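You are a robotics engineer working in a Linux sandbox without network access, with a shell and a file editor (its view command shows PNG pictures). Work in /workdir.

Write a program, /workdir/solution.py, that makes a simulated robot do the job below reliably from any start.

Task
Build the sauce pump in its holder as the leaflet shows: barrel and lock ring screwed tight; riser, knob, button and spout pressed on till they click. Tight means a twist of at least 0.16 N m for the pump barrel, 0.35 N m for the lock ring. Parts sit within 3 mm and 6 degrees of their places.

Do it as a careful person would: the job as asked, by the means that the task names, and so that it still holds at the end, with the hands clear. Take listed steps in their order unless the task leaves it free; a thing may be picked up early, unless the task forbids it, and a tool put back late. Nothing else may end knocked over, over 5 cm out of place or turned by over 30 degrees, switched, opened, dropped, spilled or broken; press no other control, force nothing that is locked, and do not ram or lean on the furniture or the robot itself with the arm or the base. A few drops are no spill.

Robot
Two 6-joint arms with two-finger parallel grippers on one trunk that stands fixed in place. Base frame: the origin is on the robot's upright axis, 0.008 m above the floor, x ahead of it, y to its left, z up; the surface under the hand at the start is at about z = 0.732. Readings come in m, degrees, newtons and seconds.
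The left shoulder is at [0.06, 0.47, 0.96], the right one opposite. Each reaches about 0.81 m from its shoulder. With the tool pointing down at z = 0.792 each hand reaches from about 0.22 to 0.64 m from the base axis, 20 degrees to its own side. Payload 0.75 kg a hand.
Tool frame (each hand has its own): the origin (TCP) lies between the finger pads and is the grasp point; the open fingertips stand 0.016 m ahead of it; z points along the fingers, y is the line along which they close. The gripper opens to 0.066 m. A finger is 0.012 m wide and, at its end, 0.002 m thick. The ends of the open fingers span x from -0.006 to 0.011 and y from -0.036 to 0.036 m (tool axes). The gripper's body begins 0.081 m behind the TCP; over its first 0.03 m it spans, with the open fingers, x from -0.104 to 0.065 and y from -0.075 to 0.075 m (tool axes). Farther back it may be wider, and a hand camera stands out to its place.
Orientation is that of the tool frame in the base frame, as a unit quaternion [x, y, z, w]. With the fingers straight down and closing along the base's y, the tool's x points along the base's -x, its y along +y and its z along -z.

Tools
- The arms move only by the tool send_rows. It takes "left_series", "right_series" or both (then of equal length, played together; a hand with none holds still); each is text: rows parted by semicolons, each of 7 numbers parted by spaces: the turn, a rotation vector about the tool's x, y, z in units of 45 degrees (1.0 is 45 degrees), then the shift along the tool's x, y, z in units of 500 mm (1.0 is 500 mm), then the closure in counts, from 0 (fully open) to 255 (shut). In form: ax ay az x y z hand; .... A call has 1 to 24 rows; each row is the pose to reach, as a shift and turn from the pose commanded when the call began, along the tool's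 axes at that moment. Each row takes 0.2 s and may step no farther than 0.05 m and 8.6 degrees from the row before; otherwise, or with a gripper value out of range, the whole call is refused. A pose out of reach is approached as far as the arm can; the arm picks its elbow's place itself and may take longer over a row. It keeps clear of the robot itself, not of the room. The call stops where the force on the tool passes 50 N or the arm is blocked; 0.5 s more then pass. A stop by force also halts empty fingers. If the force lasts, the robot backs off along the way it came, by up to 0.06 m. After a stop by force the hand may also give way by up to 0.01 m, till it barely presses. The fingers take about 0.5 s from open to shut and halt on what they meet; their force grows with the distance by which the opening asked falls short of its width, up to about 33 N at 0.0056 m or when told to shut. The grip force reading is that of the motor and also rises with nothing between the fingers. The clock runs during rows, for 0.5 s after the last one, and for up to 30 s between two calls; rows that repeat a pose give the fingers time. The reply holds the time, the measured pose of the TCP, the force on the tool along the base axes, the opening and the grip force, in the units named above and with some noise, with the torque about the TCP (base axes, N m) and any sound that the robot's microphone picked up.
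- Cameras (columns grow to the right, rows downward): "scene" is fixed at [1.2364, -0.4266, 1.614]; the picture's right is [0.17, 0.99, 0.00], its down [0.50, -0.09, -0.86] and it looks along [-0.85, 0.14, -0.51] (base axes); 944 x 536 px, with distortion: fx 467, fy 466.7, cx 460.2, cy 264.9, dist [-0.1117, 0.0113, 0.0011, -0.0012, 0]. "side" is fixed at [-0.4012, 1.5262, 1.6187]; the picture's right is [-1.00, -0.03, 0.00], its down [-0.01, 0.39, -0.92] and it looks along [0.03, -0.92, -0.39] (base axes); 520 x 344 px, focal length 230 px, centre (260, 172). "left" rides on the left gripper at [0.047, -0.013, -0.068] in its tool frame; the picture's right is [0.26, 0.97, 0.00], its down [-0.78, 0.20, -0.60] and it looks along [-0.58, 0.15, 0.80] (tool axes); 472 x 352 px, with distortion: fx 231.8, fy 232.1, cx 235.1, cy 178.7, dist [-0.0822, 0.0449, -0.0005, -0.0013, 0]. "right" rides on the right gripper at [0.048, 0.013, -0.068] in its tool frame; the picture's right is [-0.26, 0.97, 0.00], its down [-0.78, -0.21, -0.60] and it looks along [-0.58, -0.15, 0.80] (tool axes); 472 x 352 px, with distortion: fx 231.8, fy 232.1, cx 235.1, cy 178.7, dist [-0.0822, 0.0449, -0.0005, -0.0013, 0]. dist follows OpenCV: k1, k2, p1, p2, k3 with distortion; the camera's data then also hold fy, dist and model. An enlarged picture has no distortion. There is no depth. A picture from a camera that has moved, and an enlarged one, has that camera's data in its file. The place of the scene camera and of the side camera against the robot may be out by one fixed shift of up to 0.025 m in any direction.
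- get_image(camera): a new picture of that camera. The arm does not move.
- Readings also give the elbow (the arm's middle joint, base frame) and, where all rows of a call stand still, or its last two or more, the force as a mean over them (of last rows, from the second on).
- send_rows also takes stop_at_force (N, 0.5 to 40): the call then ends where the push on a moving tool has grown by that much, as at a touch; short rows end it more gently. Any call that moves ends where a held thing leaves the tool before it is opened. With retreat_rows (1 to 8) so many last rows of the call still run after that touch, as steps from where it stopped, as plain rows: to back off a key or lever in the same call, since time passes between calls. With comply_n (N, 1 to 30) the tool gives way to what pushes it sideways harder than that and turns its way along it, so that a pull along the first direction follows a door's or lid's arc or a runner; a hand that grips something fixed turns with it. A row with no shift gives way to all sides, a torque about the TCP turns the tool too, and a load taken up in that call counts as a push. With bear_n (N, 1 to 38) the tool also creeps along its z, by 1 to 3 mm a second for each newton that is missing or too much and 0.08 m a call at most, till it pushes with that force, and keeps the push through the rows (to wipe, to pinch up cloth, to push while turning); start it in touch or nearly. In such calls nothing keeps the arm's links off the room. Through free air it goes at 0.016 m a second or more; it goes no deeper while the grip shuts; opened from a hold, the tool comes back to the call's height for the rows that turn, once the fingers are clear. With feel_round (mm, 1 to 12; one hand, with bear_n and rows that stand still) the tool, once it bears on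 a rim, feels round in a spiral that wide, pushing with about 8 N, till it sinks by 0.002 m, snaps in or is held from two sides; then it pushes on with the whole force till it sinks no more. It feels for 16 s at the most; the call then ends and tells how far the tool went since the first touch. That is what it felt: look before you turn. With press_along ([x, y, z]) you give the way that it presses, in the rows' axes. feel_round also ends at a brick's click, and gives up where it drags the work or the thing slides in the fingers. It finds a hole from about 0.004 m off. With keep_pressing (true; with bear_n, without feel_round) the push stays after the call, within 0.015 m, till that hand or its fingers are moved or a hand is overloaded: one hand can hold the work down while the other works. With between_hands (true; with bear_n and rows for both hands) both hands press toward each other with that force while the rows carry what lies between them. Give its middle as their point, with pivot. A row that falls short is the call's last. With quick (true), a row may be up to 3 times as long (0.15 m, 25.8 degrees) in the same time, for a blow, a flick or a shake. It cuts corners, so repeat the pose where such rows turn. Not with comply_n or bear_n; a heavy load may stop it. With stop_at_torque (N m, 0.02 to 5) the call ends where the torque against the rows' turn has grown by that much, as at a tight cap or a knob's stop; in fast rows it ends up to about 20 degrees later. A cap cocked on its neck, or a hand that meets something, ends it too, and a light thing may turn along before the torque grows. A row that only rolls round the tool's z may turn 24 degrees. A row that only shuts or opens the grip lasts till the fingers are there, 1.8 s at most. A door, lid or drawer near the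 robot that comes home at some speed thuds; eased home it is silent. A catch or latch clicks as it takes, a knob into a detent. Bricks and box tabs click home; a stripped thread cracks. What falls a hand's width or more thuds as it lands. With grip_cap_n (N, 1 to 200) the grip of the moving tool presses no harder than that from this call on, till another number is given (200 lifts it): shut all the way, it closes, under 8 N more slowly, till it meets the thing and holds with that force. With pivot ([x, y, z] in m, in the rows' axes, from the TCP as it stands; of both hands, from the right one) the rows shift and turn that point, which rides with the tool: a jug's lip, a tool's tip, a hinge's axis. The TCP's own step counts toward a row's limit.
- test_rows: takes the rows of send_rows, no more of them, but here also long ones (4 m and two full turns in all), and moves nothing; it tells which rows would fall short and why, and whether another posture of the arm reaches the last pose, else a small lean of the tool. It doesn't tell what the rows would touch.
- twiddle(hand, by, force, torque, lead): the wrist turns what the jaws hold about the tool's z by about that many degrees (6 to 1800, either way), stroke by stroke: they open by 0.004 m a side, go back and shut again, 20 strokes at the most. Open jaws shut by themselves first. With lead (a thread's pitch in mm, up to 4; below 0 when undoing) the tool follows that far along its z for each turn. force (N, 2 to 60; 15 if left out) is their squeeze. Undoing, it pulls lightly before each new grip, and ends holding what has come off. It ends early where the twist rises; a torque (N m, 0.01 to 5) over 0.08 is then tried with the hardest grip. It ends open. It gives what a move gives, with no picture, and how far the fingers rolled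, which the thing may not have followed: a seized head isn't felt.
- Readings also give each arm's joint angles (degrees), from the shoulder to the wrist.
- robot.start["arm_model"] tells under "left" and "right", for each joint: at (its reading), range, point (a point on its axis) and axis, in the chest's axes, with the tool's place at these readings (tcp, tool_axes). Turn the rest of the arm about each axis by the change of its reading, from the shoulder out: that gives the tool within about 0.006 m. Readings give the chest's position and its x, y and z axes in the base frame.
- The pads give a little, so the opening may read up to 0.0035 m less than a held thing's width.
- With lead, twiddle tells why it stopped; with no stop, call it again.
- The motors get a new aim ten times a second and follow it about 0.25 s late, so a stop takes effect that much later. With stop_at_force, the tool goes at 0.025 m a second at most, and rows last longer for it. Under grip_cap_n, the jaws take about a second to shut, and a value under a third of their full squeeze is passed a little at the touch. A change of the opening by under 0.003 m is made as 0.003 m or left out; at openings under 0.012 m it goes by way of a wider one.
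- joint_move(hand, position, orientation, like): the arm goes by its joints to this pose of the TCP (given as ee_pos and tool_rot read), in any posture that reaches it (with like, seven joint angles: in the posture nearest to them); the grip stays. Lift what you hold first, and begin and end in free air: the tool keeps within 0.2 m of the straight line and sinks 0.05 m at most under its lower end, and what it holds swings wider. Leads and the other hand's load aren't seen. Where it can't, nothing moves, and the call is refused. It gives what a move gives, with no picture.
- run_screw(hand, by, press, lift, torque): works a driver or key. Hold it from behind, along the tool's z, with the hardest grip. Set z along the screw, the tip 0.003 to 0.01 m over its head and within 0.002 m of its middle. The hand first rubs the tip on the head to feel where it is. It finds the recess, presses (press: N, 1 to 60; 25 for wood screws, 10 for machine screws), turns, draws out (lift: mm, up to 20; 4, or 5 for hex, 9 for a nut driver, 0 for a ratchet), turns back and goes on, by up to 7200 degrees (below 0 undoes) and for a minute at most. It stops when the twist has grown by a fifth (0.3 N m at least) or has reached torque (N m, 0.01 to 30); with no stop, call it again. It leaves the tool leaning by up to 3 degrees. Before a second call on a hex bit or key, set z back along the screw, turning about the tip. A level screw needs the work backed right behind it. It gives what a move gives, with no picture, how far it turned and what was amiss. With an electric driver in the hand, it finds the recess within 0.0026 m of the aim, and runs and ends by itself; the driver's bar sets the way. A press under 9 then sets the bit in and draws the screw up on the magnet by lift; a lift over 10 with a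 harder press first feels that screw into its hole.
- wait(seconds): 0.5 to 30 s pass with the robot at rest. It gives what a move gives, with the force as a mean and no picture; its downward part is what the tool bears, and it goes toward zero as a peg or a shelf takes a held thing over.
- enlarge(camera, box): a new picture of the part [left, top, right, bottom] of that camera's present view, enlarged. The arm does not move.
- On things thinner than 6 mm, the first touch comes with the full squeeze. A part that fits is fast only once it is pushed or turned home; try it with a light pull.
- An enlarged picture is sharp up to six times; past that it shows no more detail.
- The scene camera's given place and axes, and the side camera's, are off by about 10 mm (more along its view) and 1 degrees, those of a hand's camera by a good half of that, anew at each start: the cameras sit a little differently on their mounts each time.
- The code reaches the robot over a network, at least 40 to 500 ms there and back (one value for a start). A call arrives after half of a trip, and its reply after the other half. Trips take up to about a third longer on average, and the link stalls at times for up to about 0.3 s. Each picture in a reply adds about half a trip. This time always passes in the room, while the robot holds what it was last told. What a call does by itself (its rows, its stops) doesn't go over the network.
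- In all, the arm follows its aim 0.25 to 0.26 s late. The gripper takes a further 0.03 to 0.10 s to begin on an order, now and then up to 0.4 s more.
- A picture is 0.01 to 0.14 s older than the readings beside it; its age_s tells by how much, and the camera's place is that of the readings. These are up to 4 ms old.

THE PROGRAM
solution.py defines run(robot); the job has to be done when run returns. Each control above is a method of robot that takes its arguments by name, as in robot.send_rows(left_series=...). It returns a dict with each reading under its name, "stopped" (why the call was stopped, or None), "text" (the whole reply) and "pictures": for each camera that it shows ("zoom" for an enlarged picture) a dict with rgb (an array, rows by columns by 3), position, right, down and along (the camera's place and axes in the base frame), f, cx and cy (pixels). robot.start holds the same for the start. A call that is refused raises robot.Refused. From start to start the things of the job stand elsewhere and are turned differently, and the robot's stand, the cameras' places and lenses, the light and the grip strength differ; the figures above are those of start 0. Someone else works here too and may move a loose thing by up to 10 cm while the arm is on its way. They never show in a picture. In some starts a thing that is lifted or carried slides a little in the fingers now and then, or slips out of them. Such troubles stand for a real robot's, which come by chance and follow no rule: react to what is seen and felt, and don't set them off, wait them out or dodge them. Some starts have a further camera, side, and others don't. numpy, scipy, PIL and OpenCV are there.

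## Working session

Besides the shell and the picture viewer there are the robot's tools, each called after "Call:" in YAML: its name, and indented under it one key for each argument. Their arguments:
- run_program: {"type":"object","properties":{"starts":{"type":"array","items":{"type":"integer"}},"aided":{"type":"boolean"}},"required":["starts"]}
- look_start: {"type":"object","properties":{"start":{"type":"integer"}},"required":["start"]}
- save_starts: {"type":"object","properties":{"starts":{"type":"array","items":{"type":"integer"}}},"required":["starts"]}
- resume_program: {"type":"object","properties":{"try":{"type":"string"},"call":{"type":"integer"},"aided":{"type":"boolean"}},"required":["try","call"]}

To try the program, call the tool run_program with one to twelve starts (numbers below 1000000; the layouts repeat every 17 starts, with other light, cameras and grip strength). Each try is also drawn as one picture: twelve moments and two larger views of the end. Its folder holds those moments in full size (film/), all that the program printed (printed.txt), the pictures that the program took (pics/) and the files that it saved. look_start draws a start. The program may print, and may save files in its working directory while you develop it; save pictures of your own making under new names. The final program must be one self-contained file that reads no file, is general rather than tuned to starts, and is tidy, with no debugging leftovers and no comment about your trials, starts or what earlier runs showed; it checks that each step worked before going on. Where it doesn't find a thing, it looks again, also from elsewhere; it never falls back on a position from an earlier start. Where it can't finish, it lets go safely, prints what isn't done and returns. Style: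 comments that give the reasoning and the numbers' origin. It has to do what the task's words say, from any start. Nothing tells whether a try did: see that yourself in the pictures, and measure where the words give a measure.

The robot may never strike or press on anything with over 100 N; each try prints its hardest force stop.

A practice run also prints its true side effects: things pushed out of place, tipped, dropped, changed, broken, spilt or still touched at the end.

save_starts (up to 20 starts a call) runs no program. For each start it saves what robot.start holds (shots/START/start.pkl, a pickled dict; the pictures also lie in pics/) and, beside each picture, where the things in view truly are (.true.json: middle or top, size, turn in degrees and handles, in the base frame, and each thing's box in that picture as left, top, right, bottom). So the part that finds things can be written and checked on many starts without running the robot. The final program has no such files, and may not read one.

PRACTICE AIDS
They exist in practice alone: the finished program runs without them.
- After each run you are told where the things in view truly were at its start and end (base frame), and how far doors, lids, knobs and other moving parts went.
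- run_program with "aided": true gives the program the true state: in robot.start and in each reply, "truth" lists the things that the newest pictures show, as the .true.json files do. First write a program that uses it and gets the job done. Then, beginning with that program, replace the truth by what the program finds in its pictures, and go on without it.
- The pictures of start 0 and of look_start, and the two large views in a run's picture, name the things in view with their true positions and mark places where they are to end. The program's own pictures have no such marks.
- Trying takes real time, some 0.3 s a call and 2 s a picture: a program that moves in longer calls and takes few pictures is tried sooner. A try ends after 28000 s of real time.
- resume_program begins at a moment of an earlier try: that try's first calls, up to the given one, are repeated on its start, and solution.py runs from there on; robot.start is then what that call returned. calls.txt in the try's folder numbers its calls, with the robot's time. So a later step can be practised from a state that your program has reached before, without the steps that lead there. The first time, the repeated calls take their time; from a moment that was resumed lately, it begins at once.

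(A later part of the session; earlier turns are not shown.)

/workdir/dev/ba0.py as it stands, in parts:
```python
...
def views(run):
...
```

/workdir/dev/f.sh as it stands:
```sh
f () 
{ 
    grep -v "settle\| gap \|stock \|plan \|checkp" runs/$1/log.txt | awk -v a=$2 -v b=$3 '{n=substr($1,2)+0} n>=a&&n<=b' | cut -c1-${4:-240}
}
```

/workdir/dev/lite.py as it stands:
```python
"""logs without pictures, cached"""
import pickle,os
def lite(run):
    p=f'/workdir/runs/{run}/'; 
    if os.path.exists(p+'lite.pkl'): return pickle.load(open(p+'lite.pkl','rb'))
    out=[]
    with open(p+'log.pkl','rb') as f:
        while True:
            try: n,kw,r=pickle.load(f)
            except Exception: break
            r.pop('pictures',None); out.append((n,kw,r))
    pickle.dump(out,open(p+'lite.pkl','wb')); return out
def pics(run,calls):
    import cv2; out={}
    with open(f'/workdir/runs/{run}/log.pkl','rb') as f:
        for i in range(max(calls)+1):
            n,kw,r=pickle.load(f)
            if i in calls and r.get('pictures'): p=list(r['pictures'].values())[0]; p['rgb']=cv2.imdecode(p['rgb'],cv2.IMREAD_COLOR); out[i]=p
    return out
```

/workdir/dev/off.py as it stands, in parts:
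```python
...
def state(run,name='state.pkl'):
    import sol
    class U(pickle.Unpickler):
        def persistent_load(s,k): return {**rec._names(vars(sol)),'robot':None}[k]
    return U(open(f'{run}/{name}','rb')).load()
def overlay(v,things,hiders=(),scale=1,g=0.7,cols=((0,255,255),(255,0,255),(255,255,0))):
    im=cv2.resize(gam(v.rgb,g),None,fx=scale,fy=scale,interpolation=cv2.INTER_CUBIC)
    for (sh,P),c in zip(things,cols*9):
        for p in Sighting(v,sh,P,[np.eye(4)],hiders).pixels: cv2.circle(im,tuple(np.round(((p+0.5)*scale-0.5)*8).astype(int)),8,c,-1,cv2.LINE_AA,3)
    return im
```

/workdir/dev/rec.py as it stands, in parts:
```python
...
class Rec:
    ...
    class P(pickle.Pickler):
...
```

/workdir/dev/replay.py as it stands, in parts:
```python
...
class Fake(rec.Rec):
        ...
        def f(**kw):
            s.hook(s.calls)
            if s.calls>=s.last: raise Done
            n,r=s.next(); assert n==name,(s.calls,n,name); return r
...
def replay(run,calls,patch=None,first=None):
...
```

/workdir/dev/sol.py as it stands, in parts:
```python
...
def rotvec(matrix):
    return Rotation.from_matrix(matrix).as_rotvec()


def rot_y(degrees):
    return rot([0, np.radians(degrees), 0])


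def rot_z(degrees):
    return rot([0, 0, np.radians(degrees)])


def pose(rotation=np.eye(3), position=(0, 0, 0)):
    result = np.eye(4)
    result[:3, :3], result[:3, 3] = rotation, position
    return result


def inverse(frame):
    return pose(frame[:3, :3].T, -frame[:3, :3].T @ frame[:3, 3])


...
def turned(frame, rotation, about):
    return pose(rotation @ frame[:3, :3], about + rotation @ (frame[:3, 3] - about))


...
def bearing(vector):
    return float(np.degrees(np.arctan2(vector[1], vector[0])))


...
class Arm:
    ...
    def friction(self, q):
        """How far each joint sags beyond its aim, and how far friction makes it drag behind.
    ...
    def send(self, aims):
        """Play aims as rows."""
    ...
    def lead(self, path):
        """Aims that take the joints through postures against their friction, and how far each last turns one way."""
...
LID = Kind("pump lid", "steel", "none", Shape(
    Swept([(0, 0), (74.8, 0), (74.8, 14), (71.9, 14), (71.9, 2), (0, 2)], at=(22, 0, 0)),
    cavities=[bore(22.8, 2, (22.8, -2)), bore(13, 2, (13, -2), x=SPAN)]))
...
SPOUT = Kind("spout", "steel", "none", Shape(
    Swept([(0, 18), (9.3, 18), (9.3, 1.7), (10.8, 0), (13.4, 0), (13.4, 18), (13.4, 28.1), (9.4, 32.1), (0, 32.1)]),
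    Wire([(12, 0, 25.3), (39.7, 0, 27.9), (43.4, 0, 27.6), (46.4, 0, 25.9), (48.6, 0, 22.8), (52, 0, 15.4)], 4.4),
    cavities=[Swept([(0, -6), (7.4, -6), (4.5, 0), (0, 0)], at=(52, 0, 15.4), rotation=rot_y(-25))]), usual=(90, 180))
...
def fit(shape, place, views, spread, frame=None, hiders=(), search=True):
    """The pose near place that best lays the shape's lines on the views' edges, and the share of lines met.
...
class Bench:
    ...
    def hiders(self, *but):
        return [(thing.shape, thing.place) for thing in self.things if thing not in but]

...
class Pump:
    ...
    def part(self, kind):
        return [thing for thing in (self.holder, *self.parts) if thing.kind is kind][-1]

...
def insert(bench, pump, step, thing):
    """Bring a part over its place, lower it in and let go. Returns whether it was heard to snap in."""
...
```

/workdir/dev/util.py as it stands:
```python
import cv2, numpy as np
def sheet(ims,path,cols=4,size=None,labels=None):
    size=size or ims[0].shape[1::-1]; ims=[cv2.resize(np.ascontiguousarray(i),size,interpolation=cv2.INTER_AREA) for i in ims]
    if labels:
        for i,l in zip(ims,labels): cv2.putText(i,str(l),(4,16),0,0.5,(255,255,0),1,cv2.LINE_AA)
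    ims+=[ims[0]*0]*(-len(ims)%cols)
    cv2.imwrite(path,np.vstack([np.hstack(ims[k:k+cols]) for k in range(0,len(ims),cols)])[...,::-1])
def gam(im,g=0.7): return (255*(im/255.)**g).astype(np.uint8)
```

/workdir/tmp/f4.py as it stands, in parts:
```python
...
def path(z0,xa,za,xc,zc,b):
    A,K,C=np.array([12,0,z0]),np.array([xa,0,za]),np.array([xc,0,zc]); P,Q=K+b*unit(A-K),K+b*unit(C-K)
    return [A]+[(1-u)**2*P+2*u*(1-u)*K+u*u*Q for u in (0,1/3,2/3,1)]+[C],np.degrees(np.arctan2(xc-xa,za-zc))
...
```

```bash
cd /workdir && cat > tmp/l1.py <<'E'
import sys,re,glob,os; sys.path.insert(0,'dev')
from off import *
np.set_printoptions(linewidth=200,suppress=True,precision=1)
def fmt(P): return f'{P[:3,3]*1e3} {np.degrees(rotvec(P[:3,:3]))}'
ims=[];lab=[]
for p in sorted(glob.glob('runs/04[45]*')):
    if not os.path.exists(p+'/s8.pkl'): continue
    b=state(p,'s8.pkl')['b']; lid=b.pump.part(LID); P=lid.place; v=lid.views[-1]
    stuck=P@turned(np.eye(4),rot_y(-4.5),np.array([-.024,0,0]))
    out=[fit(lid.shape,g,[v],(1.5,1.5,1.5,1.5,1,2),g,hiders=b.hiders(lid)) for g in (P,stuck)]
    print(p[9:],' || '.join(f'{s:.2f} {fmt(inverse(P)@q)}' for q,s in out))
    if p[-2:] in('60','73','58','49','50','52'): ims.append(gam(v.rgb,.8)); lab.append(p[-2:])
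sheet(ims,'tmp/a.png',3,(472,352),lab)
E
export OMP_NUM_THREADS=1; python3 tmp/l1.py
```

```text
start44 0.57 [-0.3  1.3  0.4] [-0.3 -0.3  0.5] || 0.54 [-0.3  1.3 -1.3] [-0.8 -2.   0.6]
start45 0.56 [0.9 0.4 0.4] [-0.4 -0.1 -1.3] || 0.52 [ 0.9  0.7 -0.2] [-0.4 -1.8 -2.2]
start46 0.51 [-0.8  0.8  0.9] [-0.4 -0.   0.2] || 0.49 [-1.2  0.6 -0. ] [-0.7 -1.5 -0. ]
start47 0.58 [-0.5  0.1  0.8] [-0.8  0.1 -0.1] || 0.58 [-0.3  0.3  0.8] [ 0.1 -3.3 -0.3]
start48 0.52 [-0.1 -0.9  1.3] [-1.   0.3  0.7] || 0.48 [ 0.2 -0.4  0.7] [-0.7 -1.7 -0.1]
start53 0.52 [0.5 0.7 0.7] [ 0.1 -0.5 -0.4] || 0.47 [1.1 0.6 0.7] [-0.6 -3.5 -0.9]
start55 0.54 [-0.1  0.1  0.7] [-0.9 -0.1  0.4] || 0.49 [ 0.3 -0.   0.3] [-2.1 -4.   0.5]
start49 0.57 [-0.7  0.5  0.2] [-0.3  0.1  0.1] || 0.54 [-0.6  0.6 -0.1] [-0.5 -2.9 -1.3]
start50 0.63 [-1.5 -1.8  1.5] [-1.2 -0.3  1.8] || 0.64 [-1.4 -1.7  0.9] [-1.5 -3.5  1.3]
start52 0.62 [-0.   0.2  0.6] [-1.  -0.   0.3] || 0.56 [-0.1  0.5 -0.5] [ 0.  -2.9 -0.6]
start54 0.56 [ 0.1  0.9 -0.1] [-0.1 -0.4  0.4] || 0.56 [ 0.1  0.8 -1. ] [-0.5 -2.6  0.7]
start57 0.56 [-0.4 -0.4  1.5] [-0.4 -0.6 -0.1] || 0.54 [-0.  -0.5  1.4] [-0.  -2.3 -0.9]
start58 0.57 [-0.5  0.6 -0.3] [-0.7  0.1 -0.2] || 0.55 [0.1 0.3 0.4] [-0.9 -3.4  0.6]
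start59 0.65 [-0.4  0.6  0.8] [ 0.2 -0.1 -0.1] || 0.59 [-0.4  1.   0.4] [ 1.8 -3.7 -1.8]
start60 0.60 [-0.4  0.4  3.3] [ 1.1 -2.7  0.7] || 0.61 [-0.3  0.6  2.9] [ 1.2 -4.3 -0.1]
start73 0.49 [1.7 1.4 2.6] [ 1.  -0.8 -1.2] || 0.54 [1.8 1.  3.2] [-1.6 -4.6  0.4]
```

View /workdir/tmp/a.png

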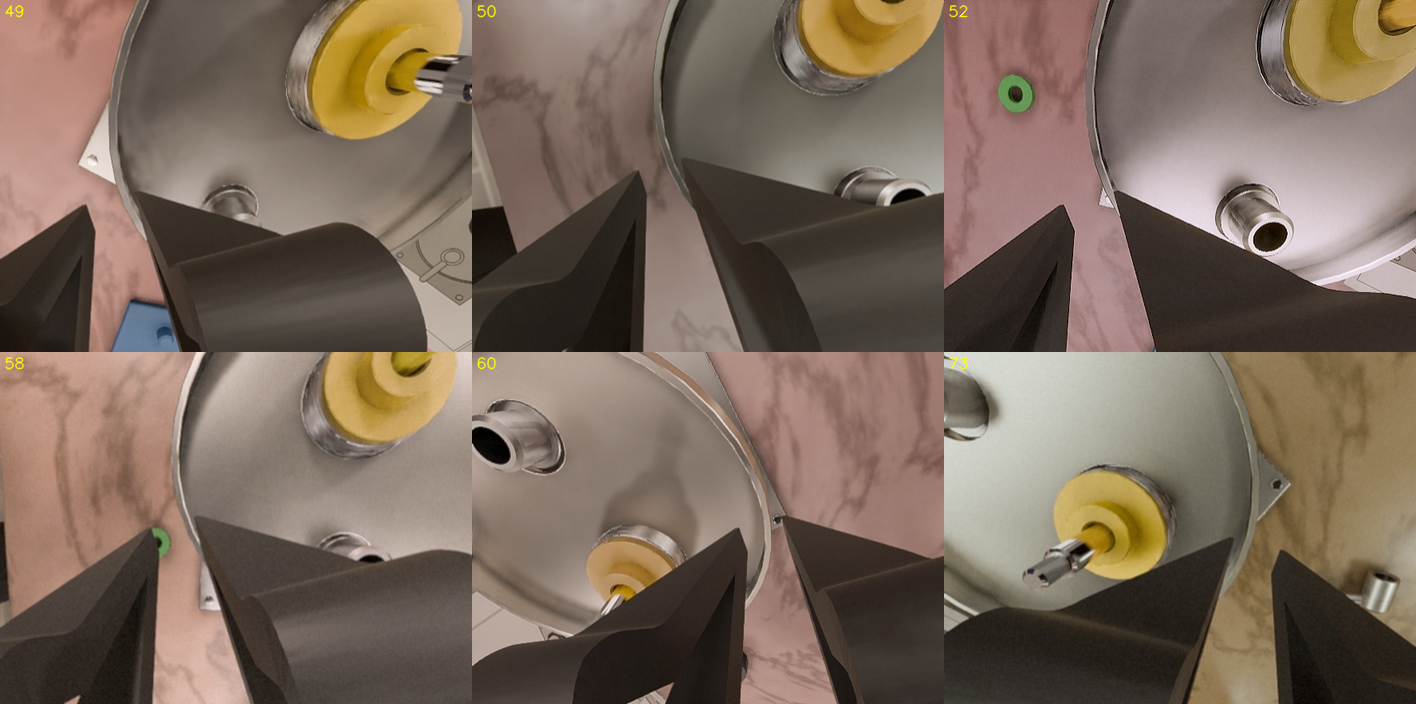

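```bash
cd /workdir && export OMP_NUM_THREADS=1; . dev/f.sh; f 045_start52 860 925 200 | grep -v path; f 045_start59 880 938 200 | grep -v path; (python3 dev/replay.py 045_start52 926 934 952 & python3 dev/replay.py 045_start59 940 948 972; wait); cat > tmp/s1.py <<'E'
import sys,re,glob,os; sys.path.insert(0,'dev')
from off import *
ims=[];lab=[]
for r,cs in ((52,(926,934,952)),(59,(940,948,972))):
    for c in cs:
        b=state(f'runs/045_start{r}',f'at{c}.pkl')['b']; t=[t for t in b.things if t.kind is SPOUT][0]; v=t.views[-1]
        ims.append(overlay(v,[(t.shape,t.place)],b.hiders(t))); lab.append(f'{r}:{c}')
        print(r,c,[ (a,round(f[1],2),round(bearing(f[0][:3,0]))) for a in (-30,-20,-10,0,10,20,30) for f in [fit(t.shape,t.place@pose(rot_z(a)),[v],(1,1,1,1,1,3),t.place,b.hiders(t))]])
sheet(ims,'tmp/a.png',3,(472,352),lab)
E
python3 tmp/s1.py
```

```text
[864]  release [([0.486, 0.004, 0.925], 40.0, 0, [0.913, 0.937])]
[868]  after 0.68 [ 0.14  0.24 -0.19] [-0.11 -0.02 -0.  ] [([0.487, 0.004, 0.925], 40.0, 0, [0.913, 0.936])]
[868] STEP 13 colour button
[868] hold right lean 25 [ 0.28 -0.21  0.77] pick [  36.   23.  127.   45.   37. -122.]
[870]  hover 0.81 [-0.54 -0.88  0.06] [ 0.17 -0.27 -0.  ]
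[874]  in hand 0.75 [-0.14  0.82  0.34] [-0.28 -0.1   0.13] 0.0244
[874] hold right lean 25 [ 0.49 -0.    0.96] goal [47. 43. 47.  2. 65. -6.]
[876]  in hand 0.74 [0.03 0.   0.04] [ 0.08 -0.05 -0.04] 0.0244
[876]  peek 0.95 0
[878]  mouth 0.63 [-0.08  0.34 -0.27]
[892]  release [([0.486, 0.004, 0.939], 155.0, 0, [0.931, 0.946])]
[896]  after 0.81 [-0.45 -0.02  0.72] [-0.14  0.03  0.  ] [([0.487, 0.004, 0.939], 155.0, 0, [0.932, 0.947])]
[896] STEP 14 spout
[896] hold left lean 40 [0.53 0.27 0.77] pick [10. 61. 55. 34. 87. 58.]
[900]  hover 0.59 [ 5.6   1.65 -0.71] [-0.4   0.28  0.75]
[900] hold left lean 40 [0.52 0.28 0.77] pick [10. 60. 58. 34. 86. 58.]
[902]  hover 0.58 [-0.09 -0.15 -0.25] [-0.09  0.   -0.  ]
[906]  in hand 0.51 [-0.46  0.27  0.02] [-0.46 -0.37  0.49] 0.0255
[906] hold left lean 32 [0.35 0.12 0.77] put [  39.   47.   80.   29.   73. -141.]
[909]  in hand 0.61 [ 0.26 -0.02 -0.36] [ 0.07 -0.64 -0.02] 0.0255
[919] hold right lean 20 [0.34 0.12 0.77] pick [65. 62. 44. -2. 54.  6.]
[924]  hover 0.41 [ 3.49  5.98 -0.51] [ 0.44  0.24 -4.68]
[924] hold right lean 20 [0.35 0.11 0.77] pick [65. 62. 45. -4. 53. 12.]
[886]  release [([0.509, -0.019, 0.911], -154.0, 0, [0.9, 0.923])]
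[890]  after 0.68 [ 0.86 -0.38 -0.33] [-0.15 -0.03  0.  ] [([0.51, -0.019, 0.911], -154.0, 0, [0.9, 0.923])]
[890] STEP 13 colour button
[890] hold right lean 24 [ 0.47 -0.47  0.76] pick [ 11.  31. 114. -43.  36. 109.]
[892]  hover 0.81 [0.27 0.36 0.87] [-0.11 -0.92  0.  ]
[896]  in hand 0.77 [-0.38  0.1   0.28] [ 0.11 -0.22 -0.05] 0.0243
[896] hold right lean 24 [ 0.5  -0.02  0.94] goal [46. 43. 50. -2. 63.  5.]
[899]  in hand 0.76 [ 0.14  0.01 -0.25] [-0.07  0.19  0.03] 0.0243
[899]  peek 1.0 0.02
[901]  mouth 0.59 [-0.48 -0.03 -0.11]
[913]  release [([0.51, -0.019, 0.925], 3.0, 0, [0.918, 0.933])]
[917]  after 0.79 [0.5  0.62 1.04] [-0.07  0.03 -0.  ] [([0.511, -0.019, 0.925], 3.0, 0, [0.918, 0.933])]
[917] STEP 14 spout
[917] hold right lean 22 [ 0.5  -0.31  0.76] pick [ 14.  35. 106.  33.  27. 138.]
[920]  hover 0.59 [0.34 0.05 1.02] [0.3  0.13 0.15]
[925]  in hand 0.52 [-0.12 -0.08  0.31] [-0.17  0.02  0.03] 0.0261
[925] hold right lean 52 [ 0.4  -0.2   0.75] put [  19.   52.   85.   47.   78. -141.]
[928]  in hand 0.64 [ 1.1   0.1  -0.74] [-0.35 -2.14 -0.68] 0.0261
[937] hold right lean 10 [ 0.39 -0.2   0.76] pick [  42.   31.  109.   -9.   31. -146.]
52 926 [(-30, 0.42, -120), (-20, 0.62, -108), (-10, 0.62, -108), (0, 0.38, -98), (10, 0.35, -88), (20, 0.32, -71), (30, 0.32, -61)]
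52 934 [(-30, 0.43, -109), (-20, 0.59, -109), (-10, 0.59, -108), (0, 0.32, -91), (10, 0.33, -82), (20, 0.32, -71), (30, 0.37, -61)]Traceback (most recent call last):
  File "/workdir/tmp/s1.py", line 6, in <module>
    b=state(f'runs/045_start{r}',f'at{c}.pkl')['b']; t=[t for t in b.things if t.kind is SPOUT][0]; v=t.views[-1]
      ~~~~~^^^^^^^^^^^^^^^^^^^^^^^^^^^^^^^^^^^
  File "/workdir/dev/off.py", line 37, in state
    return U(open(f'{run}/{name}','rb')).load()
             ~~~~^^^^^^^^^^^^^^^^^^^^^^
FileNotFoundError: [Errno 2] No such file or directory: 'runs/045_start52/at952.pkl'
```

View /workdir/tmp/a.png

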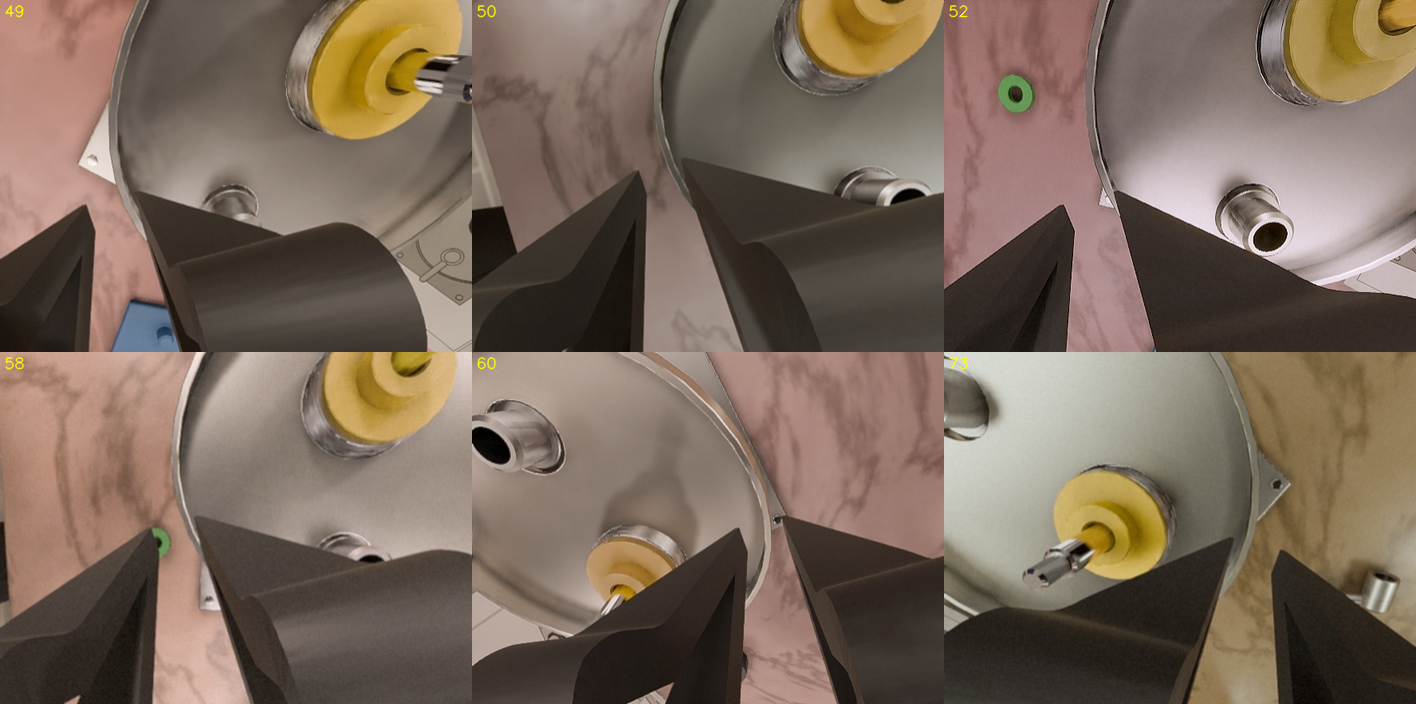

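```bash
cd /workdir && . dev/f.sh; echo == 50; f 045_start50 325 420 900; echo == 52;  f 045_start52 335 430 900
```

```text
== 50
[329]  path 12:0.04/13/0.6/1.6 16:0.05/15/0.5/1.8 20:0.12/15/0.7/1.8 24:0.18/15/0.6/2.0 28:0.18/16/0.7/2.3 32:0.20/15/1.2/2.5 36:0.25/14/1.0/2.9 40:0.28/14/1.1/3.1 41:0.27/12/1.0/3.0 45:0.37/13/1.4/3.1 46:0.51/12/1.9/3.3 47:0.60/13/2.3/3.8
[332]  tight True -15.0 4 [([0.485, 0.075, 0.817], 73.0, 0, [0.767, 0.868])]
[332] STEP 4 riser pipe
[332] hold right lean 22 [ 0.59 -0.4   0.76] pick [  5.  40.  93.  15.  27. -31.]
[336]  hover 0.52 [ 0.13 -0.26 -0.25] [0.03 0.07 0.  ]
[340]  in hand 0.49 [-0.41  0.83  0.01] [-0.04  0.14 -0.08] 0.0232
[340] hold right lean 65 [0.48 0.   0.82] goal [ 63.  57.  66. -81.  55. -65.]
[343]  in hand 0.38 [0.06 0.03 0.38] [-0.04  0.38 -0.08] 0.0232
[343]  peek 0.94 0.02
[345]  mouth 0.58 [-0.78  1.9  -1.58]
[357]  path (2.4 3.4 19.9 F1) (-0.0 0.5 15.8 F1) (1.5 2.9 14.2 F2) (1.7 2.8 12.9 F2) (2.0 2.6 12.4 F2) (2.1 2.5 12.2 F4)
[375]  path (1.5 3.4 12.7 F1) (1.2 3.0 14.0 F1) (1.4 3.2 13.1 F2) (2.5 4.1 14.3 F1) (1.4 3.2 15.2 F1) (2.1 2.8 12.1 F2) (1.8 1.5 12.6 F2) (0.9 2.8 13.6 F1) (2.2 2.2 12.3 F3) (2.1 2.6 12.8 F3) (1.7 2.6 12.3 F2) (1.5 2.7 12.7 F2) (2.4 3.3 14.8 F1) (1.6 2.7 12.1 F2) (1.8 3.4 13.0 F1) (1.4 2.2 12.6 F2) (1.2 2.3 12.6 F2) (1.3 3.8 12.6 F3)
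[375]  path 
[376] TROUBLE it does not go in [([0.482, 0.008, 0.849], -178.0, 3, [0.794, 0.905])] 
[376] hold right lean 64 [0.48 0.01 0.82] goal [ 63.  58.  65. -79.  57. -66.]
[378]  in hand 0.4 [-0.52 -0.08  0.3 ] [0.3  3.13 0.6 ] 0.0232
[378] hold right lean 61 [0.48 0.01 0.82] goal [ 63.  57.  64. -74.  56. -70.]
[380]  in hand 0.43 [-0.04  0.01 -0.06] [ 0.02 -0.01  0.04] 0.0232
[380]  peek 0.94 0.02
[382]  mouth 0.6 [ 0.36 -0.29  0.57]
[390]  path (0.2 1.3 13.2 F0) (0.5 1.3 11.7 F3) (0.4 1.3 11.6 F4) (0.8 1.5 11.5 F3)
[402]  path (1.3 1.4 11.3 F4) (1.5 0.5 11.1 F4) (1.5 2.1 11.1 F1) (1.4 1.1 11.0 F4) (1.3 2.0 11.5 F3) (1.5 1.5 11.3 F3) (1.2 1.0 11.4 F3) (0.9 1.5 11.4 F4) (2.1 2.4 11.6 F3) (0.8 1.9 11.5 F3) (2.3 0.8 11.8 F4) (0.6 -0.2 7.2 F2)
[405]  path (0.1 0.1 1.6 F1) (1.1 0.9 1.2 F3) (1.4 0.6 1.0 F7)
[408]  path (1.4 0.6 0.8 F8) (1.0 0.5 0.6 F14) (1.8 0.0 -0.5 F16)heard: snap
[408]  release [([0.483, 0.009, 0.821], -168.0, 0, [0.767, 0.876])]
[412]  after 0.51 [-0.58 -0.81 -0.3 ] [-0.45  0.62 -0.  ] [([0.483, 0.009, 0.821], -168.0, 0, [0.767, 0.876])]
[412] STEP 5 return spring
== 52
[335]  in hand 0.55 [ 0.14  1.01 -0.79] [0.   0.64 0.02] 0.0228
[335] hold right lean 10 [ 0.41 -0.42  0.77] put [  2.  23. 123.  18.  33. -57.]
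[337]  in hand 0.59 [ 0.01  0.08 -0.11] [0.01 0.19 0.06] 0.0228
[347]  path (1.3 1.2 22.8 F1) (1.2 -0.4 19.9 F1) (-0.4 0.0 16.5 F1) (0.2 0.4 13.3 F2) (0.8 0.4 11.2 F1) (1.2 0.4 7.8 F1) (-1.0 0.2 3.9 F0) (0.1 0.6 0.5 F2) (0.9 0.5 -0.3 F8) (0.9 0.5 -0.3 F8)
[350] hold right lean 32 [ 0.41 -0.42  0.77] pick [ 17.  40.  96. -15.  73. -20.]
[353]  hover 0.59 [ 0.29 -0.7   0.74] [-0.33  0.06 -0.  ]
[357]  in hand 0.63 [-0.54  0.83 -0.07] [-0.04  0.02  0.06] 0.0228
[357] hold right lean 55 [ 0.49 -0.07  0.83] goal [  27.   61.   50.   56.   80. -108.]
[359]  in hand 0.54 [-0.13 -0.03  0.06] [ 0.06 -0.1  -0.08] 0.0228
[359]  peek 0.94 0.04
[361]  mouth 0.3 [-0.4  -0.16 -0.87]
[370]  path (0.9 0.7 14.5 F1) (0.7 0.4 11.8 F3) (0.8 0.6 11.8 F5) (0.8 0.5 11.7 F7)
[388]  path (0.1 -0.2 11.7 F4) (1.1 0.4 11.8 F3) (0.2 -0.3 11.7 F4) (1.4 0.9 11.6 F3) (0.6 0.9 11.7 F4) (3.0 0.3 11.9 F1) (0.1 1.3 11.6 F4) (1.2 -0.0 11.6 F3) (1.6 0.4 11.7 F2) (-1.4 1.2 11.8 F4) (3.5 -1.0 11.8 F2) (1.4 1.1 11.6 F2) (1.4 0.2 11.8 F4) (1.3 0.4 11.6 F4) (-0.4 0.5 11.7 F2) (1.0 -0.0 11.6 F4) (2.0 0.4 11.6 F3) (-1.5 1.2 11.6 F4)
[388]  path 
[389] TROUBLE it does not go in [([0.49, -0.063, 0.858], -46.0, 0, [0.803, 0.913])] 
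[389] hold right lean 55 [ 0.49 -0.07  0.83] goal [  27.   51.   69.   63.   63. -110.]
[391]  in hand 0.56 [-0.09  0.05 -0.04] [ 0.01  0.45 -0.01] 0.0228
[391]  peek 0.97 0.06
[393]  mouth 0.67 [-0.38  1.29 -0.66]
[400]  path (0.3 0.5 11.3 F1) (-0.8 0.1 6.3 F1) (0.6 0.2 2.0 F1) (0.5 0.9 1.7 F5) (0.5 1.1 1.5 F11)
[404]  path (0.4 1.0 1.5 F13) (0.6 0.9 1.3 F18) (0.5 0.9 1.2 F21) (0.3 0.4 0.2 F22)heard: snap
[404]  release [([0.486, -0.061, 0.828], -62.0, 0, [0.773, 0.882])]
[408]  after 0.54 [-0.15  0.67  0.89] [-0.09  0.43 -0.  ] [([0.486, -0.061, 0.828], -62.0, 0, [0.773, 0.882])]
[408] STEP 5 return spring
[408] hold right lean 25 [0.39 0.1  0.79] pick [ 57.  59.  48.  13.  49. 152.]
[412]  hover 0.53 [ 0.52 -0.52 -0.21] [-0.54  0.55 -0.  ]
[417]  in hand 0.58 [-0.84  0.82  0.58] [-0.05 -0.01 -0.03] 0.0315
[417] hold right lean 25 [ 0.49 -0.    0.89] goal [ 43.  49.  49.  15.  62. 141.]
[419]  in hand 0.42 [-0.31 -0.2  -0.1 ] [-1.79  1.68 -0.83] 0.0315
[419]  peek 1.0 0.04
[421]  mouth 0.68 [ 0.8   0.15 -0.86]
```

```bash
cd /workdir && . dev/f.sh; echo == 59; f 045_start59 215 285 700; echo == 49;  f 045_start49 830 950 420
```

```text
== 59
[216]  hover 0.45 [-0.29 -0.96 -0.18] [ 0.36  0.44 -0.  ]
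[220]  in hand 0.38 [ 0.24  0.52 -0.14] [-0.1  -1.9   0.19] 0.0417
[220] hold left lean 63 [ 0.5  -0.02  0.82] goal [ 59.  55.  72. -90.  40. 115.]
[223]  in hand 0.39 [-0.19  0.11  0.03] [ 0.24  0.22 -0.47] 0.0417
[223]  peek 0.82 0.12
[225]  mouth 0.49 [-1.18 -0.63  0.6 ]
[238]  path (0.9 -1.9 12.3 F-0) (0.8 -1.2 10.8 F0) (0.9 -1.3 8.5 F1) (1.2 -2.8 9.1 F0) (0.3 -0.2 7.0 F2) (0.7 -1.2 7.2 F2) (1.1 -1.7 7.1 F1)
[256]  path (1.8 -2.6 9.5 F0) (1.0 -1.1 6.8 F0) (0.7 -1.9 7.1 F1) (1.2 -1.7 7.0 F2) (1.3 -1.7 8.1 F1) (0.3 -2.5 7.1 F1) (0.9 -1.2 7.2 F0) (1.2 -0.8 8.0 F0) (0.4 -1.5 7.4 F1) (0.3 -1.4 6.9 F1) (0.6 -1.4 8.5 F1) (0.9 -1.5 6.9 F2) (0.8 -0.7 7.1 F1) (0.8 -1.6 6.9 F-0) (0.3 -1.2 6.9 F2) (0.7 -0.8 7.0 F0) (0.1 -1.6 6.8 F1) (1.5 -1.8 8.0 F1)
[256]  path 
[257] TROUBLE it does not go in [([0.508, -0.019, 0.842], -178.0, 2, [0.791, 0.894])] 
[257] hold left lean 63 [ 0.5  -0.02  0.82] goal [ 59.  55.  72. -90.  40. 115.]
[259]  in hand 0.38 [ 0.05  0.01 -0.06] [-0.08  0.35  0.16] 0.0417
[259]  peek 0.82 0.12
[261]  mouth 0.54 [-0.8   0.54 -0.3 ]
[269]  path (0.2 0.4 8.3 F0) (0.9 -0.5 7.1 F2) (1.2 -0.8 7.1 F4) (1.3 -0.9 6.9 F6)
== 49
[830]  after 0.65 [ 0.08  0.79 -0.35] [ 0.19 -0.25  0.  ] [([0.496, -0.019, 0.92], 161.0, 0, [0.908, 0.931])]
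[830] STEP 13 colour button
[830] hold right lean 24 [ 0.39 -0.37  0.77] pick [ 31.  24. 126. -45.  35. 121.]
[832]  hover 0.81 [0.9  0.31 0.55] [-0.24 -1.   -0.  ]
[836]  in hand 0.76 [0.03 0.74 0.34] [-0.27 -0.39  0.12] 0.0245
[836] hold right lean 25 [ 0.49 -0.02  0.95] goal [ 44.  42.  50.   6.  64. -14.]
[837] TROUBLE it slipped out of the fingers [([0.389, -0.37, 0.779], 69.0, 0, [0.772, 0.787])] heard: thud | stopped in row 18 (right hand): the held thing left the tool; the commanded pose is now the measured one
[854] found [ 0.55 -0.2   0.75] [([0.389, -0.37, 0.779], 69.0, 0, [0.772, 0.787])]
[854] hold right lean 27 [ 0.55 -0.2   0.77] pick [  19.   59.   53.   28.   73. -107.]
[856]  hover 0.65 [-1.26 -0.42 -0.58] [ 0.13 -1.27  0.  ]
[860]  in hand 0.59 [-0.41  0.62  0.67] [-0.24  0.73  0.12] 0.0243
[860] hold right lean 26 [ 0.49 -0.02  0.95] goal [45. 40. 54.  3. 61. -8.]
[862]  in hand 0.59 [ 0.12  0.11 -0.25] [ 0.17 -0.   -0.08] 0.0243
[862]  peek 1.0 0.02
[864]  mouth 0.64 [ 0.69  0.07 -0.05]
[872]  path (-0.6 0.5 7.3 F1) (-0.1 0.7 1.4 F4) (0.9 1.2 1.2 F7) (0.1 0.3 1.4 F4)
[879]  path (-0.5 -0.3 1.3 F4) (-0.4 -0.2 1.1 F11) (-0.2 0.1 1.0 F15) (-0.1 -0.0 0.9 F21) (-0.6 -0.8 -0.7 F22) (-0.1 -0.6 -1.3 F35) (0.3 -0.2 -1.4 F40)
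[879]  release [([0.495, -0.019, 0.933], -77.0, 180, [0.926, 0.941])]
[883]  after 0.6 [-0.16 -1.1   2.1 ] [ 0.16 -0.46  0.  ] [([0.495, -0.019, 0.934], -77.0, 180, [0.926, 0.941])]
[886]  press 0 [ 0.28 -0.35  6.72] [ 0.05 -0.15 -0.03] [-5.5 -6.1 -0.7] 
[887]  press 2 [-0.44 -0.38  4.11] [-0.1   0.26 -0.04] [-1.5 -2.1  0.8] 
[888]  press 4 [-0.03 -0.25  2.47] [-0.11  0.26 -0.06] [-2.8 -2.8  4.8] 
[889]  press 8 [ 0.38 -0.24  2.17] [-0.1   0.12 -0.05] [-4.4 -4.6 10.1] 
[890]  press 14 [0.49 0.17 1.82] [ 0.01  0.02 -0.03] [ 2.   0.8 17.9] 
[891]  press 20 [0.36 0.04 1.72] [-0.04  0.07 -0.03] [ 1.1  2.7 25. ] 
[892]  press 26 [ 0.38 -0.05  1.72] [-0.05  0.07 -0.04] [ 3.6  4.6 28.3] 
[893]  press 32 [ 0.39 -0.12  1.61] [ 0.05 -0.02 -0.04] [-3.5 -2.2 34.9] 
[894]  press 38 [ 0.08 -0.23  1.5 ] [ 0.05  0.11 -0.06] [ 1.3  0.8 39.5] 
[895]  press 44 [-0.32 -1.04  1.79] [-0.22  0.23 -0.06] [-3.  -2.9 41. ] 
[897] STEP 14 spout
[897] hold right lean 20 [ 0.66 -0.29  0.77] pick [  21.   61.   48.  -15.   56. -125.]
[901]  hover 0.6 [2.2  0.26 1.  ] [ 0.28 -0.52  1.7 ]
[904] TROUBLE it slipped out of the fingers [([0.66, -0.298, 0.756], -106.0, 135, [0.73, 0.782])] stopped in row 4 (right hand): the held thing left the tool; the commanded pose is now the measured one
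[911] examined spout [ 0.66 -0.29  0.77] 0.25 1.2 0.25
[925] examined spout [ 0.61 -0.25  0.77] 0.16 3.8 0.14
[929] examined spout [ 0.67 -0.3   0.75] 0.19 2.7 0.19
[933] examined spout [ 0.64 -0.25  0.76] 0.11 4.8 0.09
[937] examined spout [ 0.64 -0.32  0.76] 0.11 4.0 0.1
[941] examined spout [ 0.66 -0.3   0.76] 0.47 -0.5 0.47
[941] found [ 0.66 -0.3   0.76] [([0.66, -0.298, 0.756], -106.0, 135, [0.73, 0.782])]
[941] hold right lean 35 [ 0.67 -0.27  0.77] pick [  27.   61.   52.  -37.   53. -109.]
[943]  hover 0.62 [0.63 0.   0.64] [-0.05  0.16  0.13]
[947]  in hand 0.61 [-0.03  0.71  0.22] [-0.15 -0.71 -0.2 ] 0.0254
[947] hold right lean 10 [ 0.4  -0.21  0.77] put [  34.   37.   95.    9.   56. -116.]
[949]  in hand 0.57 [ 0.05 -0.03 -0.08] [ 0.15 -0.14 -0.03] 0.0254
```

```bash
cd /workdir && cat > dev/judge.py <<'E'
"""dev/judge.py 045: last true pose of each part against its place (aided runs)"""
import sys,glob,os; sys.path.insert(0,'/workdir/dev')
import numpy as np
from lite import *
W={'valve block':[(28,22)],'valve ball':[(0,25),(66,25)],'pump barrel':[(0,77.5)],'riser pipe':[(66,81.5)],'return spring':[(0,49.5)],'piston':[(0,125)],'rod guide':[(0,130)],'pump lid':[(22,119)],'lock ring':[(0,126)],'portion ring':[(0,146.5),(0,155.5)],'pump knob':[(0,178.5)],'colour button':[(0,192.5)],'spout':[(87,136)]}
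for p in sorted(glob.glob(f'/workdir/runs/{sys.argv[1]}*')):
    run=os.path.basename(p); L=lite(run); last={}; snaps=0
    for n,k,r in L:
        snaps+='snap' in str(r.get('heard')); T={}
        for x in r.get('truth') or []: T.setdefault(x['name'],[]).append(x)
        last.update(T)
    tz=np.mean([x['foot_top_z'][0] for x in L[0][2]['truth'] if x['name'] in('valve block','piston','rod guide','lock ring','pump lid')])
    B=last['valve block'][0]; a=np.radians(B['yaw']); u=np.array([np.cos(a),np.sin(a),0]); o=np.r_[B['centre'][:2],tz]-.028*u; bad=[]
    for nm,ws in W.items():
        for x in last.get(nm,[]):
            e=min((np.array(x['centre'])-o-u*w[0]/1e3-[0,0,w[1]/1e3] for w in ws),key=np.linalg.norm)*1e3
            t=min(x['tilt'],180-x['tilt']) if nm in('return spring','portion ring') else 0 if 'ball' in nm else x['tilt']
            y=(x['yaw']-B['yaw']+180)%360-180 if nm in('spout','pump lid') else 0
            if np.linalg.norm(e)>2.6 or t>2 or abs(y)>3: bad.append(f'{nm} {e.round().astype(int).tolist()} t{t} y{y:.0f}')
    print(run,'snaps',snaps,bad[:4])
E
export OMP_NUM_THREADS=1; python3 dev/judge.py 044; python3 dev/judge.py 045; cat > tmp/j1.py <<'E'
import sys; sys.path.insert(0,'dev')
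from replay import *
import numpy as np
run,a,b=sys.argv[1],int(sys.argv[2]),int(sys.argv[3])
def patch(G,R):
    A=G['Arm']; send,lead=A.send,A.lead
    def l(s,path): s.want=np.asarray(path)[-1]-s.offset; s.was=s.motors; return lead(s,path)
    def f(s,aims):
        send(s,aims)
        if R.calls>=a:
            sag,drag=s.friction(s.motors); d=lambda x:' '.join('%5.2f'%v for v in np.degrees(x[:5]))
            print(R.calls,'%2d'%len(aims),'step',d(s.want-s.was),'| miss',d(s.motors-s.want),'| q-aim',d(s.motors-sag-s.aim),'| drag',d(drag),'F%.0f'%s.force[2])
    A.send,A.lead=f,l
replay(run,[b],patch,a)
E
python3 tmp/j1.py 045_start50 341 364;  python3 tmp/j1.py 045_start59 224 243
```

```text
044_start39 snaps 0 ['valve block [0, 0, -5] t0 y0', 'valve ball [-55, -185, -12] t0 y0', 'valve ball [-21, -355, -9] t0 y0', 'pump barrel [-284, 24, -52] t86 y0']
044_start40 snaps 0 ['valve block [0, 0, 6] t9 y0', 'pump barrel [-248, 559, -52] t86 y0', 'riser pipe [-128, 138, -66] t87 y0', 'return spring [-23, 509, -26] t0 y0']
044_start41 snaps 0 ['valve block [0, 0, -1] t10 y0', 'pump barrel [-9, 311, -52] t86 y0', 'riser pipe [-220, -428, -66] t87 y0', 'return spring [-151, 353, -27] t0 y0']
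044_start42 snaps 0 ['valve block [0, 0, -5] t0 y0', 'valve ball [70, -398, -11] t0 y0', 'valve ball [216, -149, -12] t0 y0', 'pump barrel [111, 66, -52] t86 y0']
044_start43 snaps 0 ['pump barrel [-47, 257, -26] t0 y0', 'riser pipe [-141, -49, -26] t0 y0', 'return spring [-103, 151, -26] t0 y0', 'piston [-172, 104, -72] t0 y0']
044_start44 snaps 4 []
044_start45 snaps 4 []
044_start46 snaps 4 []
044_start47 snaps 4 []
044_start48 snaps 4 []
044_start53 snaps 4 []
044_start55 snaps 4 []
045_start49 snaps 3 ['colour button [0, 0, 1] t180 y0']
045_start50 snaps 4 []
045_start51 snaps 1 ['return spring [38, 219, -32] t90 y0', 'piston [-73, -113, -72] t0 y0', 'rod guide [-121, 94, -118] t0 y0', 'pump lid [-103, -221, -112] t0 y-2']
045_start52 snaps 4 ['spout [-6, 1, 0] t0 y-16']
045_start54 snaps 4 []
045_start57 snaps 4 []
045_start58 snaps 4 ['lock ring [0, 0, 4] t0 y0']
045_start59 snaps 4 ['spout [-7, 1, 0] t0 y-18']
045_start60 snaps 3 ['pump lid [-1, 2, 4] t4 y-1', 'lock ring [0, 1, 4] t0 y0', 'spout [0, 1, 4] t3 y1']
045_start73 snaps 3 ['pump lid [-1, 1, 4] t5 y-2', 'lock ring [1, 0, 4] t0 y0', 'spout [-122, 209, -120] t0 y111']
342 32 step 58.46 16.50 -25.08 -91.53 25.22 | miss  0.04 -0.09 -0.23 -0.27 -0.20 | q-aim -0.11 -1.28  0.17 -0.19 -0.04 | drag  0.15  1.19  0.51  0.09  0.16 F1
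344  2 step -2.14 -0.14  0.28 -0.94 -1.84 | miss -0.03  0.12  0.08 -0.04  0.14 | q-aim  0.11  1.22 -0.42  0.05  0.29 | drag  0.14  1.20  0.51  0.09  0.14 F-5
346  2 step  2.54  1.36 -1.78  2.46  3.02 | miss -0.05  0.12  0.01 -0.18 -0.21 | q-aim -0.19 -1.08  0.52 -0.27 -0.36 | drag  0.14  1.20  0.51  0.09  0.16 F1
347 11 step  0.05  1.53 -0.35 -0.65 -0.07 | miss -0.05  0.05 -0.50  0.37  0.07 | q-aim -0.09 -1.14  0.01  0.47  0.12 | drag  0.15  1.19  0.51  0.10  0.17 F1
348 13 step  0.05 -0.05  0.50 -0.37 -0.07 | miss -0.04  0.21 -0.93  0.26  0.16 | q-aim -0.10 -0.98 -0.42  0.39  0.34 | drag  0.15  1.19  0.51  0.14  0.17 F1
349 13 step  0.04 -0.21  0.93 -0.26 -0.16 | miss -0.03  0.08 -0.79 -0.23  0.06 | q-aim -0.07 -1.09 -0.28 -0.07  0.23 | drag  0.15  1.17  0.51  0.16  0.17 F1
350 13 step  0.03 -0.08  0.79  0.23 -0.06 | miss -0.05  0.15 -0.59  0.17  0.07 | q-aim -0.07 -1.01 -0.08  0.31  0.25 | drag  0.15  1.16  0.51  0.14  0.17 F2
351 13 step  0.05 -0.15  0.59 -0.17 -0.07 | miss -0.04  0.02 -0.65  0.15  0.14 | q-aim -0.08 -1.13 -0.14  0.30  0.31 | drag  0.15  1.15  0.51  0.15  0.17 F1
352  6 step  0.04  0.05  0.63 -0.18 -0.15 | miss -0.06 -0.08 -0.48 -0.40 -0.19 | q-aim -0.10 -1.23 -0.26 -0.23 -0.03 | drag  0.15  1.14  0.51  0.17  0.17 F1
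353  6 step  0.06 -0.22  0.56  0.55  0.24 | miss -0.04  0.26 -0.27  0.25 -0.17 | q-aim -0.10 -1.12 -0.26  0.12 -0.29 | drag  0.15  1.14  0.51  0.17  0.17 F1
354  6 step  0.04  0.48  0.08 -0.61  0.06 | miss -0.06  0.15 -0.88  0.41 -0.07 | q-aim -0.10 -1.00 -0.65  0.57 -0.03 | drag  0.15  1.14  0.51  0.17  0.17 F2
355  6 step  0.06  0.04  0.83 -0.50  0.04 | miss -0.05  0.16 -0.90  0.31 -0.02 | q-aim -0.11 -0.99 -0.66  0.47  0.01 | drag  0.15  1.14  0.51  0.17  0.17 F2
356  6 step  0.05 -0.00  0.86 -0.38  0.00 | miss -0.05  0.12 -0.91  0.26  0.10 | q-aim -0.11 -1.03 -0.66  0.42  0.14 | drag  0.15  1.14  0.51  0.17  0.17 F2
357  6 step  0.05 -0.30  0.96 -0.17 -0.07 | miss  0.04  0.29 -0.45 -0.92  0.04 | q-aim -0.01 -1.10 -0.45 -0.96  0.16 | drag  0.15  1.14  0.51  0.17  0.17 F4
358 13 step -0.04 -0.09  0.39  0.83 -0.07 | miss  0.03  0.07 -0.84  0.10  0.10 | q-aim  0.07 -1.08 -0.33  0.26  0.27 | drag  0.15  1.14  0.51  0.17  0.17 F1
359 13 step  0.01 -0.30  1.32 -0.24 -0.12 | miss -0.02 -0.31 -0.42  0.14 -0.08 | q-aim -0.02 -1.45  0.08  0.31  0.09 | drag  0.15  1.14  0.51  0.17  0.17 F1
360 13 step -0.08  0.03  1.01 -0.38 -0.06 | miss  0.01 -0.05 -0.67  0.06  0.04 | q-aim  0.09 -1.20 -0.16  0.22  0.21 | drag  0.15  1.14  0.51  0.17  0.17 F2
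361 13 step  0.01  0.23  0.29  0.08  0.02 | miss -0.04 -0.10 -0.68 -0.28 -0.13 | q-aim -0.04 -1.25 -0.17 -0.11  0.05 | drag  0.15  1.14  0.51  0.17  0.17 F1
362 13 step  0.16 -0.33  1.60  0.02  0.13 | miss -0.01 -0.38 -0.49  0.18 -0.03 | q-aim -0.15 -1.52  0.02  0.35  0.14 | drag  0.15  1.14  0.51  0.17  0.17 F1
363 13 step -0.21  0.46  0.32 -0.22 -0.13 | miss -0.05  0.16 -0.93  0.21  0.12 | q-aim  0.09 -0.99 -0.43  0.38  0.30 | drag  0.15  1.14  0.51  0.17  0.17 F2
364 13 step  0.29  0.04  0.52  0.03  0.11 | miss -0.06 -0.06 -0.60  0.19  0.22 | q-aim -0.20 -1.20 -0.09  0.35  0.39 | drag  0.15  1.14  0.51  0.17  0.17 F2
224  9 step 12.98  2.26 -4.69  7.70 11.23 | miss  0.10  0.12 -0.47  0.52  0.42 | q-aim -0.03 -1.21 -0.10  0.27  0.16 | drag  0.13  1.33  0.37  0.25  0.27 F-0
226 12 step -12.91 -1.99  5.58 -9.70 -11.50 | miss  0.06  0.04 -0.33  0.08  0.03 | q-aim  0.18  1.35 -0.66  0.29  0.25 | drag  0.12  1.31  0.33  0.20  0.23 F-7
227 12 step -0.06  1.66 -0.02 -1.67 -0.08 | miss -0.02  0.02  0.05 -0.02 -0.31 | q-aim  0.03 -1.29  0.05  0.19 -0.19 | drag  0.13  1.32  0.36  0.21  0.23 F2
228 17 step  0.02 -0.02 -0.05  0.02  0.31 | miss -0.01  0.09 -0.48  0.17 -0.21 | q-aim -0.01 -1.22 -0.12  0.38 -0.17 | drag  0.13  1.32  0.36  0.21  0.23 F1
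229 17 step  0.01 -0.09  0.48 -0.17  0.21 | miss -0.02 -0.19 -0.25  0.18 -0.21 | q-aim -0.02 -1.50  0.11  0.40 -0.16 | drag  0.13  1.31  0.36  0.22  0.23 F1
230 16 step  0.02  0.19  0.25 -0.18  0.21 | miss -0.01  0.16 -0.37  0.17 -0.20 | q-aim -0.01 -1.17 -0.01  0.41 -0.15 | drag  0.13  1.32  0.36  0.24  0.23 F1
231 17 step  0.01 -0.16  0.37 -0.17  0.20 | miss -0.00  0.20 -0.51 -0.21 -0.09 | q-aim -0.00 -1.11 -0.15  0.05 -0.04 | drag  0.13  1.31  0.36  0.26  0.23 F1
232  6 step  0.00  0.14  0.42 -0.09  0.08 | miss -0.02 -0.12 -0.30  0.07 -0.12 | q-aim -0.02 -1.42 -0.14  0.31 -0.25 | drag  0.13  1.29  0.36  0.24  0.23 F-0
233  6 step  0.02  0.25  0.27 -0.17  0.12 | miss -0.00 -0.10 -0.23  0.08 -0.02 | q-aim -0.00 -1.39 -0.07  0.32 -0.21 | drag  0.13  1.29  0.36  0.24  0.23 F0
234  6 step  0.00  0.30  0.18 -0.25  0.02 | miss -0.01  0.02 -0.32  0.04 -0.00 | q-aim -0.01 -1.28 -0.15  0.28 -0.00 | drag  0.13  1.29  0.36  0.24  0.23 F1
235  6 step  0.01  0.26  0.24 -0.28  0.00 | miss  0.00 -0.24 -0.22 -0.42 -0.20 | q-aim  0.00 -1.53 -0.04 -0.18 -0.20 | drag  0.13  1.29  0.36  0.24  0.23 F0
236  6 step -0.00 -0.09  0.31  0.69  0.21 | miss -0.00  0.12 -0.30  0.41  0.09 | q-aim -0.00 -1.43 -0.33  0.46 -0.07 | drag  0.13  1.29  0.36  0.24  0.23 F2
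237  6 step  0.00  0.40  0.15 -0.85 -0.09 | miss  0.00 -0.32 -0.15  0.25 -0.00 | q-aim  0.00 -1.62  0.03  0.49  0.14 | drag  0.13  1.29  0.36  0.24  0.23 F2
238  6 step -0.00  0.05  0.23 -0.02  0.00 | miss -0.03  0.03 -0.40  0.13 -0.07 | q-aim -0.03 -1.52 -0.44  0.18 -0.01 | drag  0.13  1.29  0.36  0.24  0.23 F1
239 13 step  0.03  0.17  0.35 -0.29  0.07 | miss -0.02 -0.30 -0.29 -0.32 -0.02 | q-aim -0.05 -1.60  0.07 -0.08 -0.14 | drag  0.13  1.29  0.36  0.24  0.23 F0
240 13 step  0.05  0.03  0.88 -0.04  0.03 | miss -0.05 -0.21 -0.25  0.35 -0.09 | q-aim -0.09 -1.50  0.11  0.59 -0.15 | drag  0.13  1.29  0.36  0.24  0.23 F0
241 13 step  0.08  0.38 -0.13 -0.10  0.11 | miss  0.03 -0.16 -0.26  0.00 -0.02 | q-aim -0.03 -1.45  0.09  0.24 -0.20 | drag  0.13  1.29  0.36  0.24  0.23 F1
242 13 step -0.17 -0.05  0.73 -0.37 -0.10 | miss -0.09 -0.21 -0.30  0.28 -0.29 | q-aim  0.04 -1.50  0.06  0.52 -0.14 | drag  0.13  1.29  0.36  0.24  0.23 F2
243 13 step  0.29  0.18  0.37 -0.21  0.45 | miss  0.02 -0.19 -0.43  0.30  0.13 | q-aim -0.10 -1.49 -0.07  0.54 -0.10 | drag  0.13  1.29  0.36  0.24  0.23 F1
```

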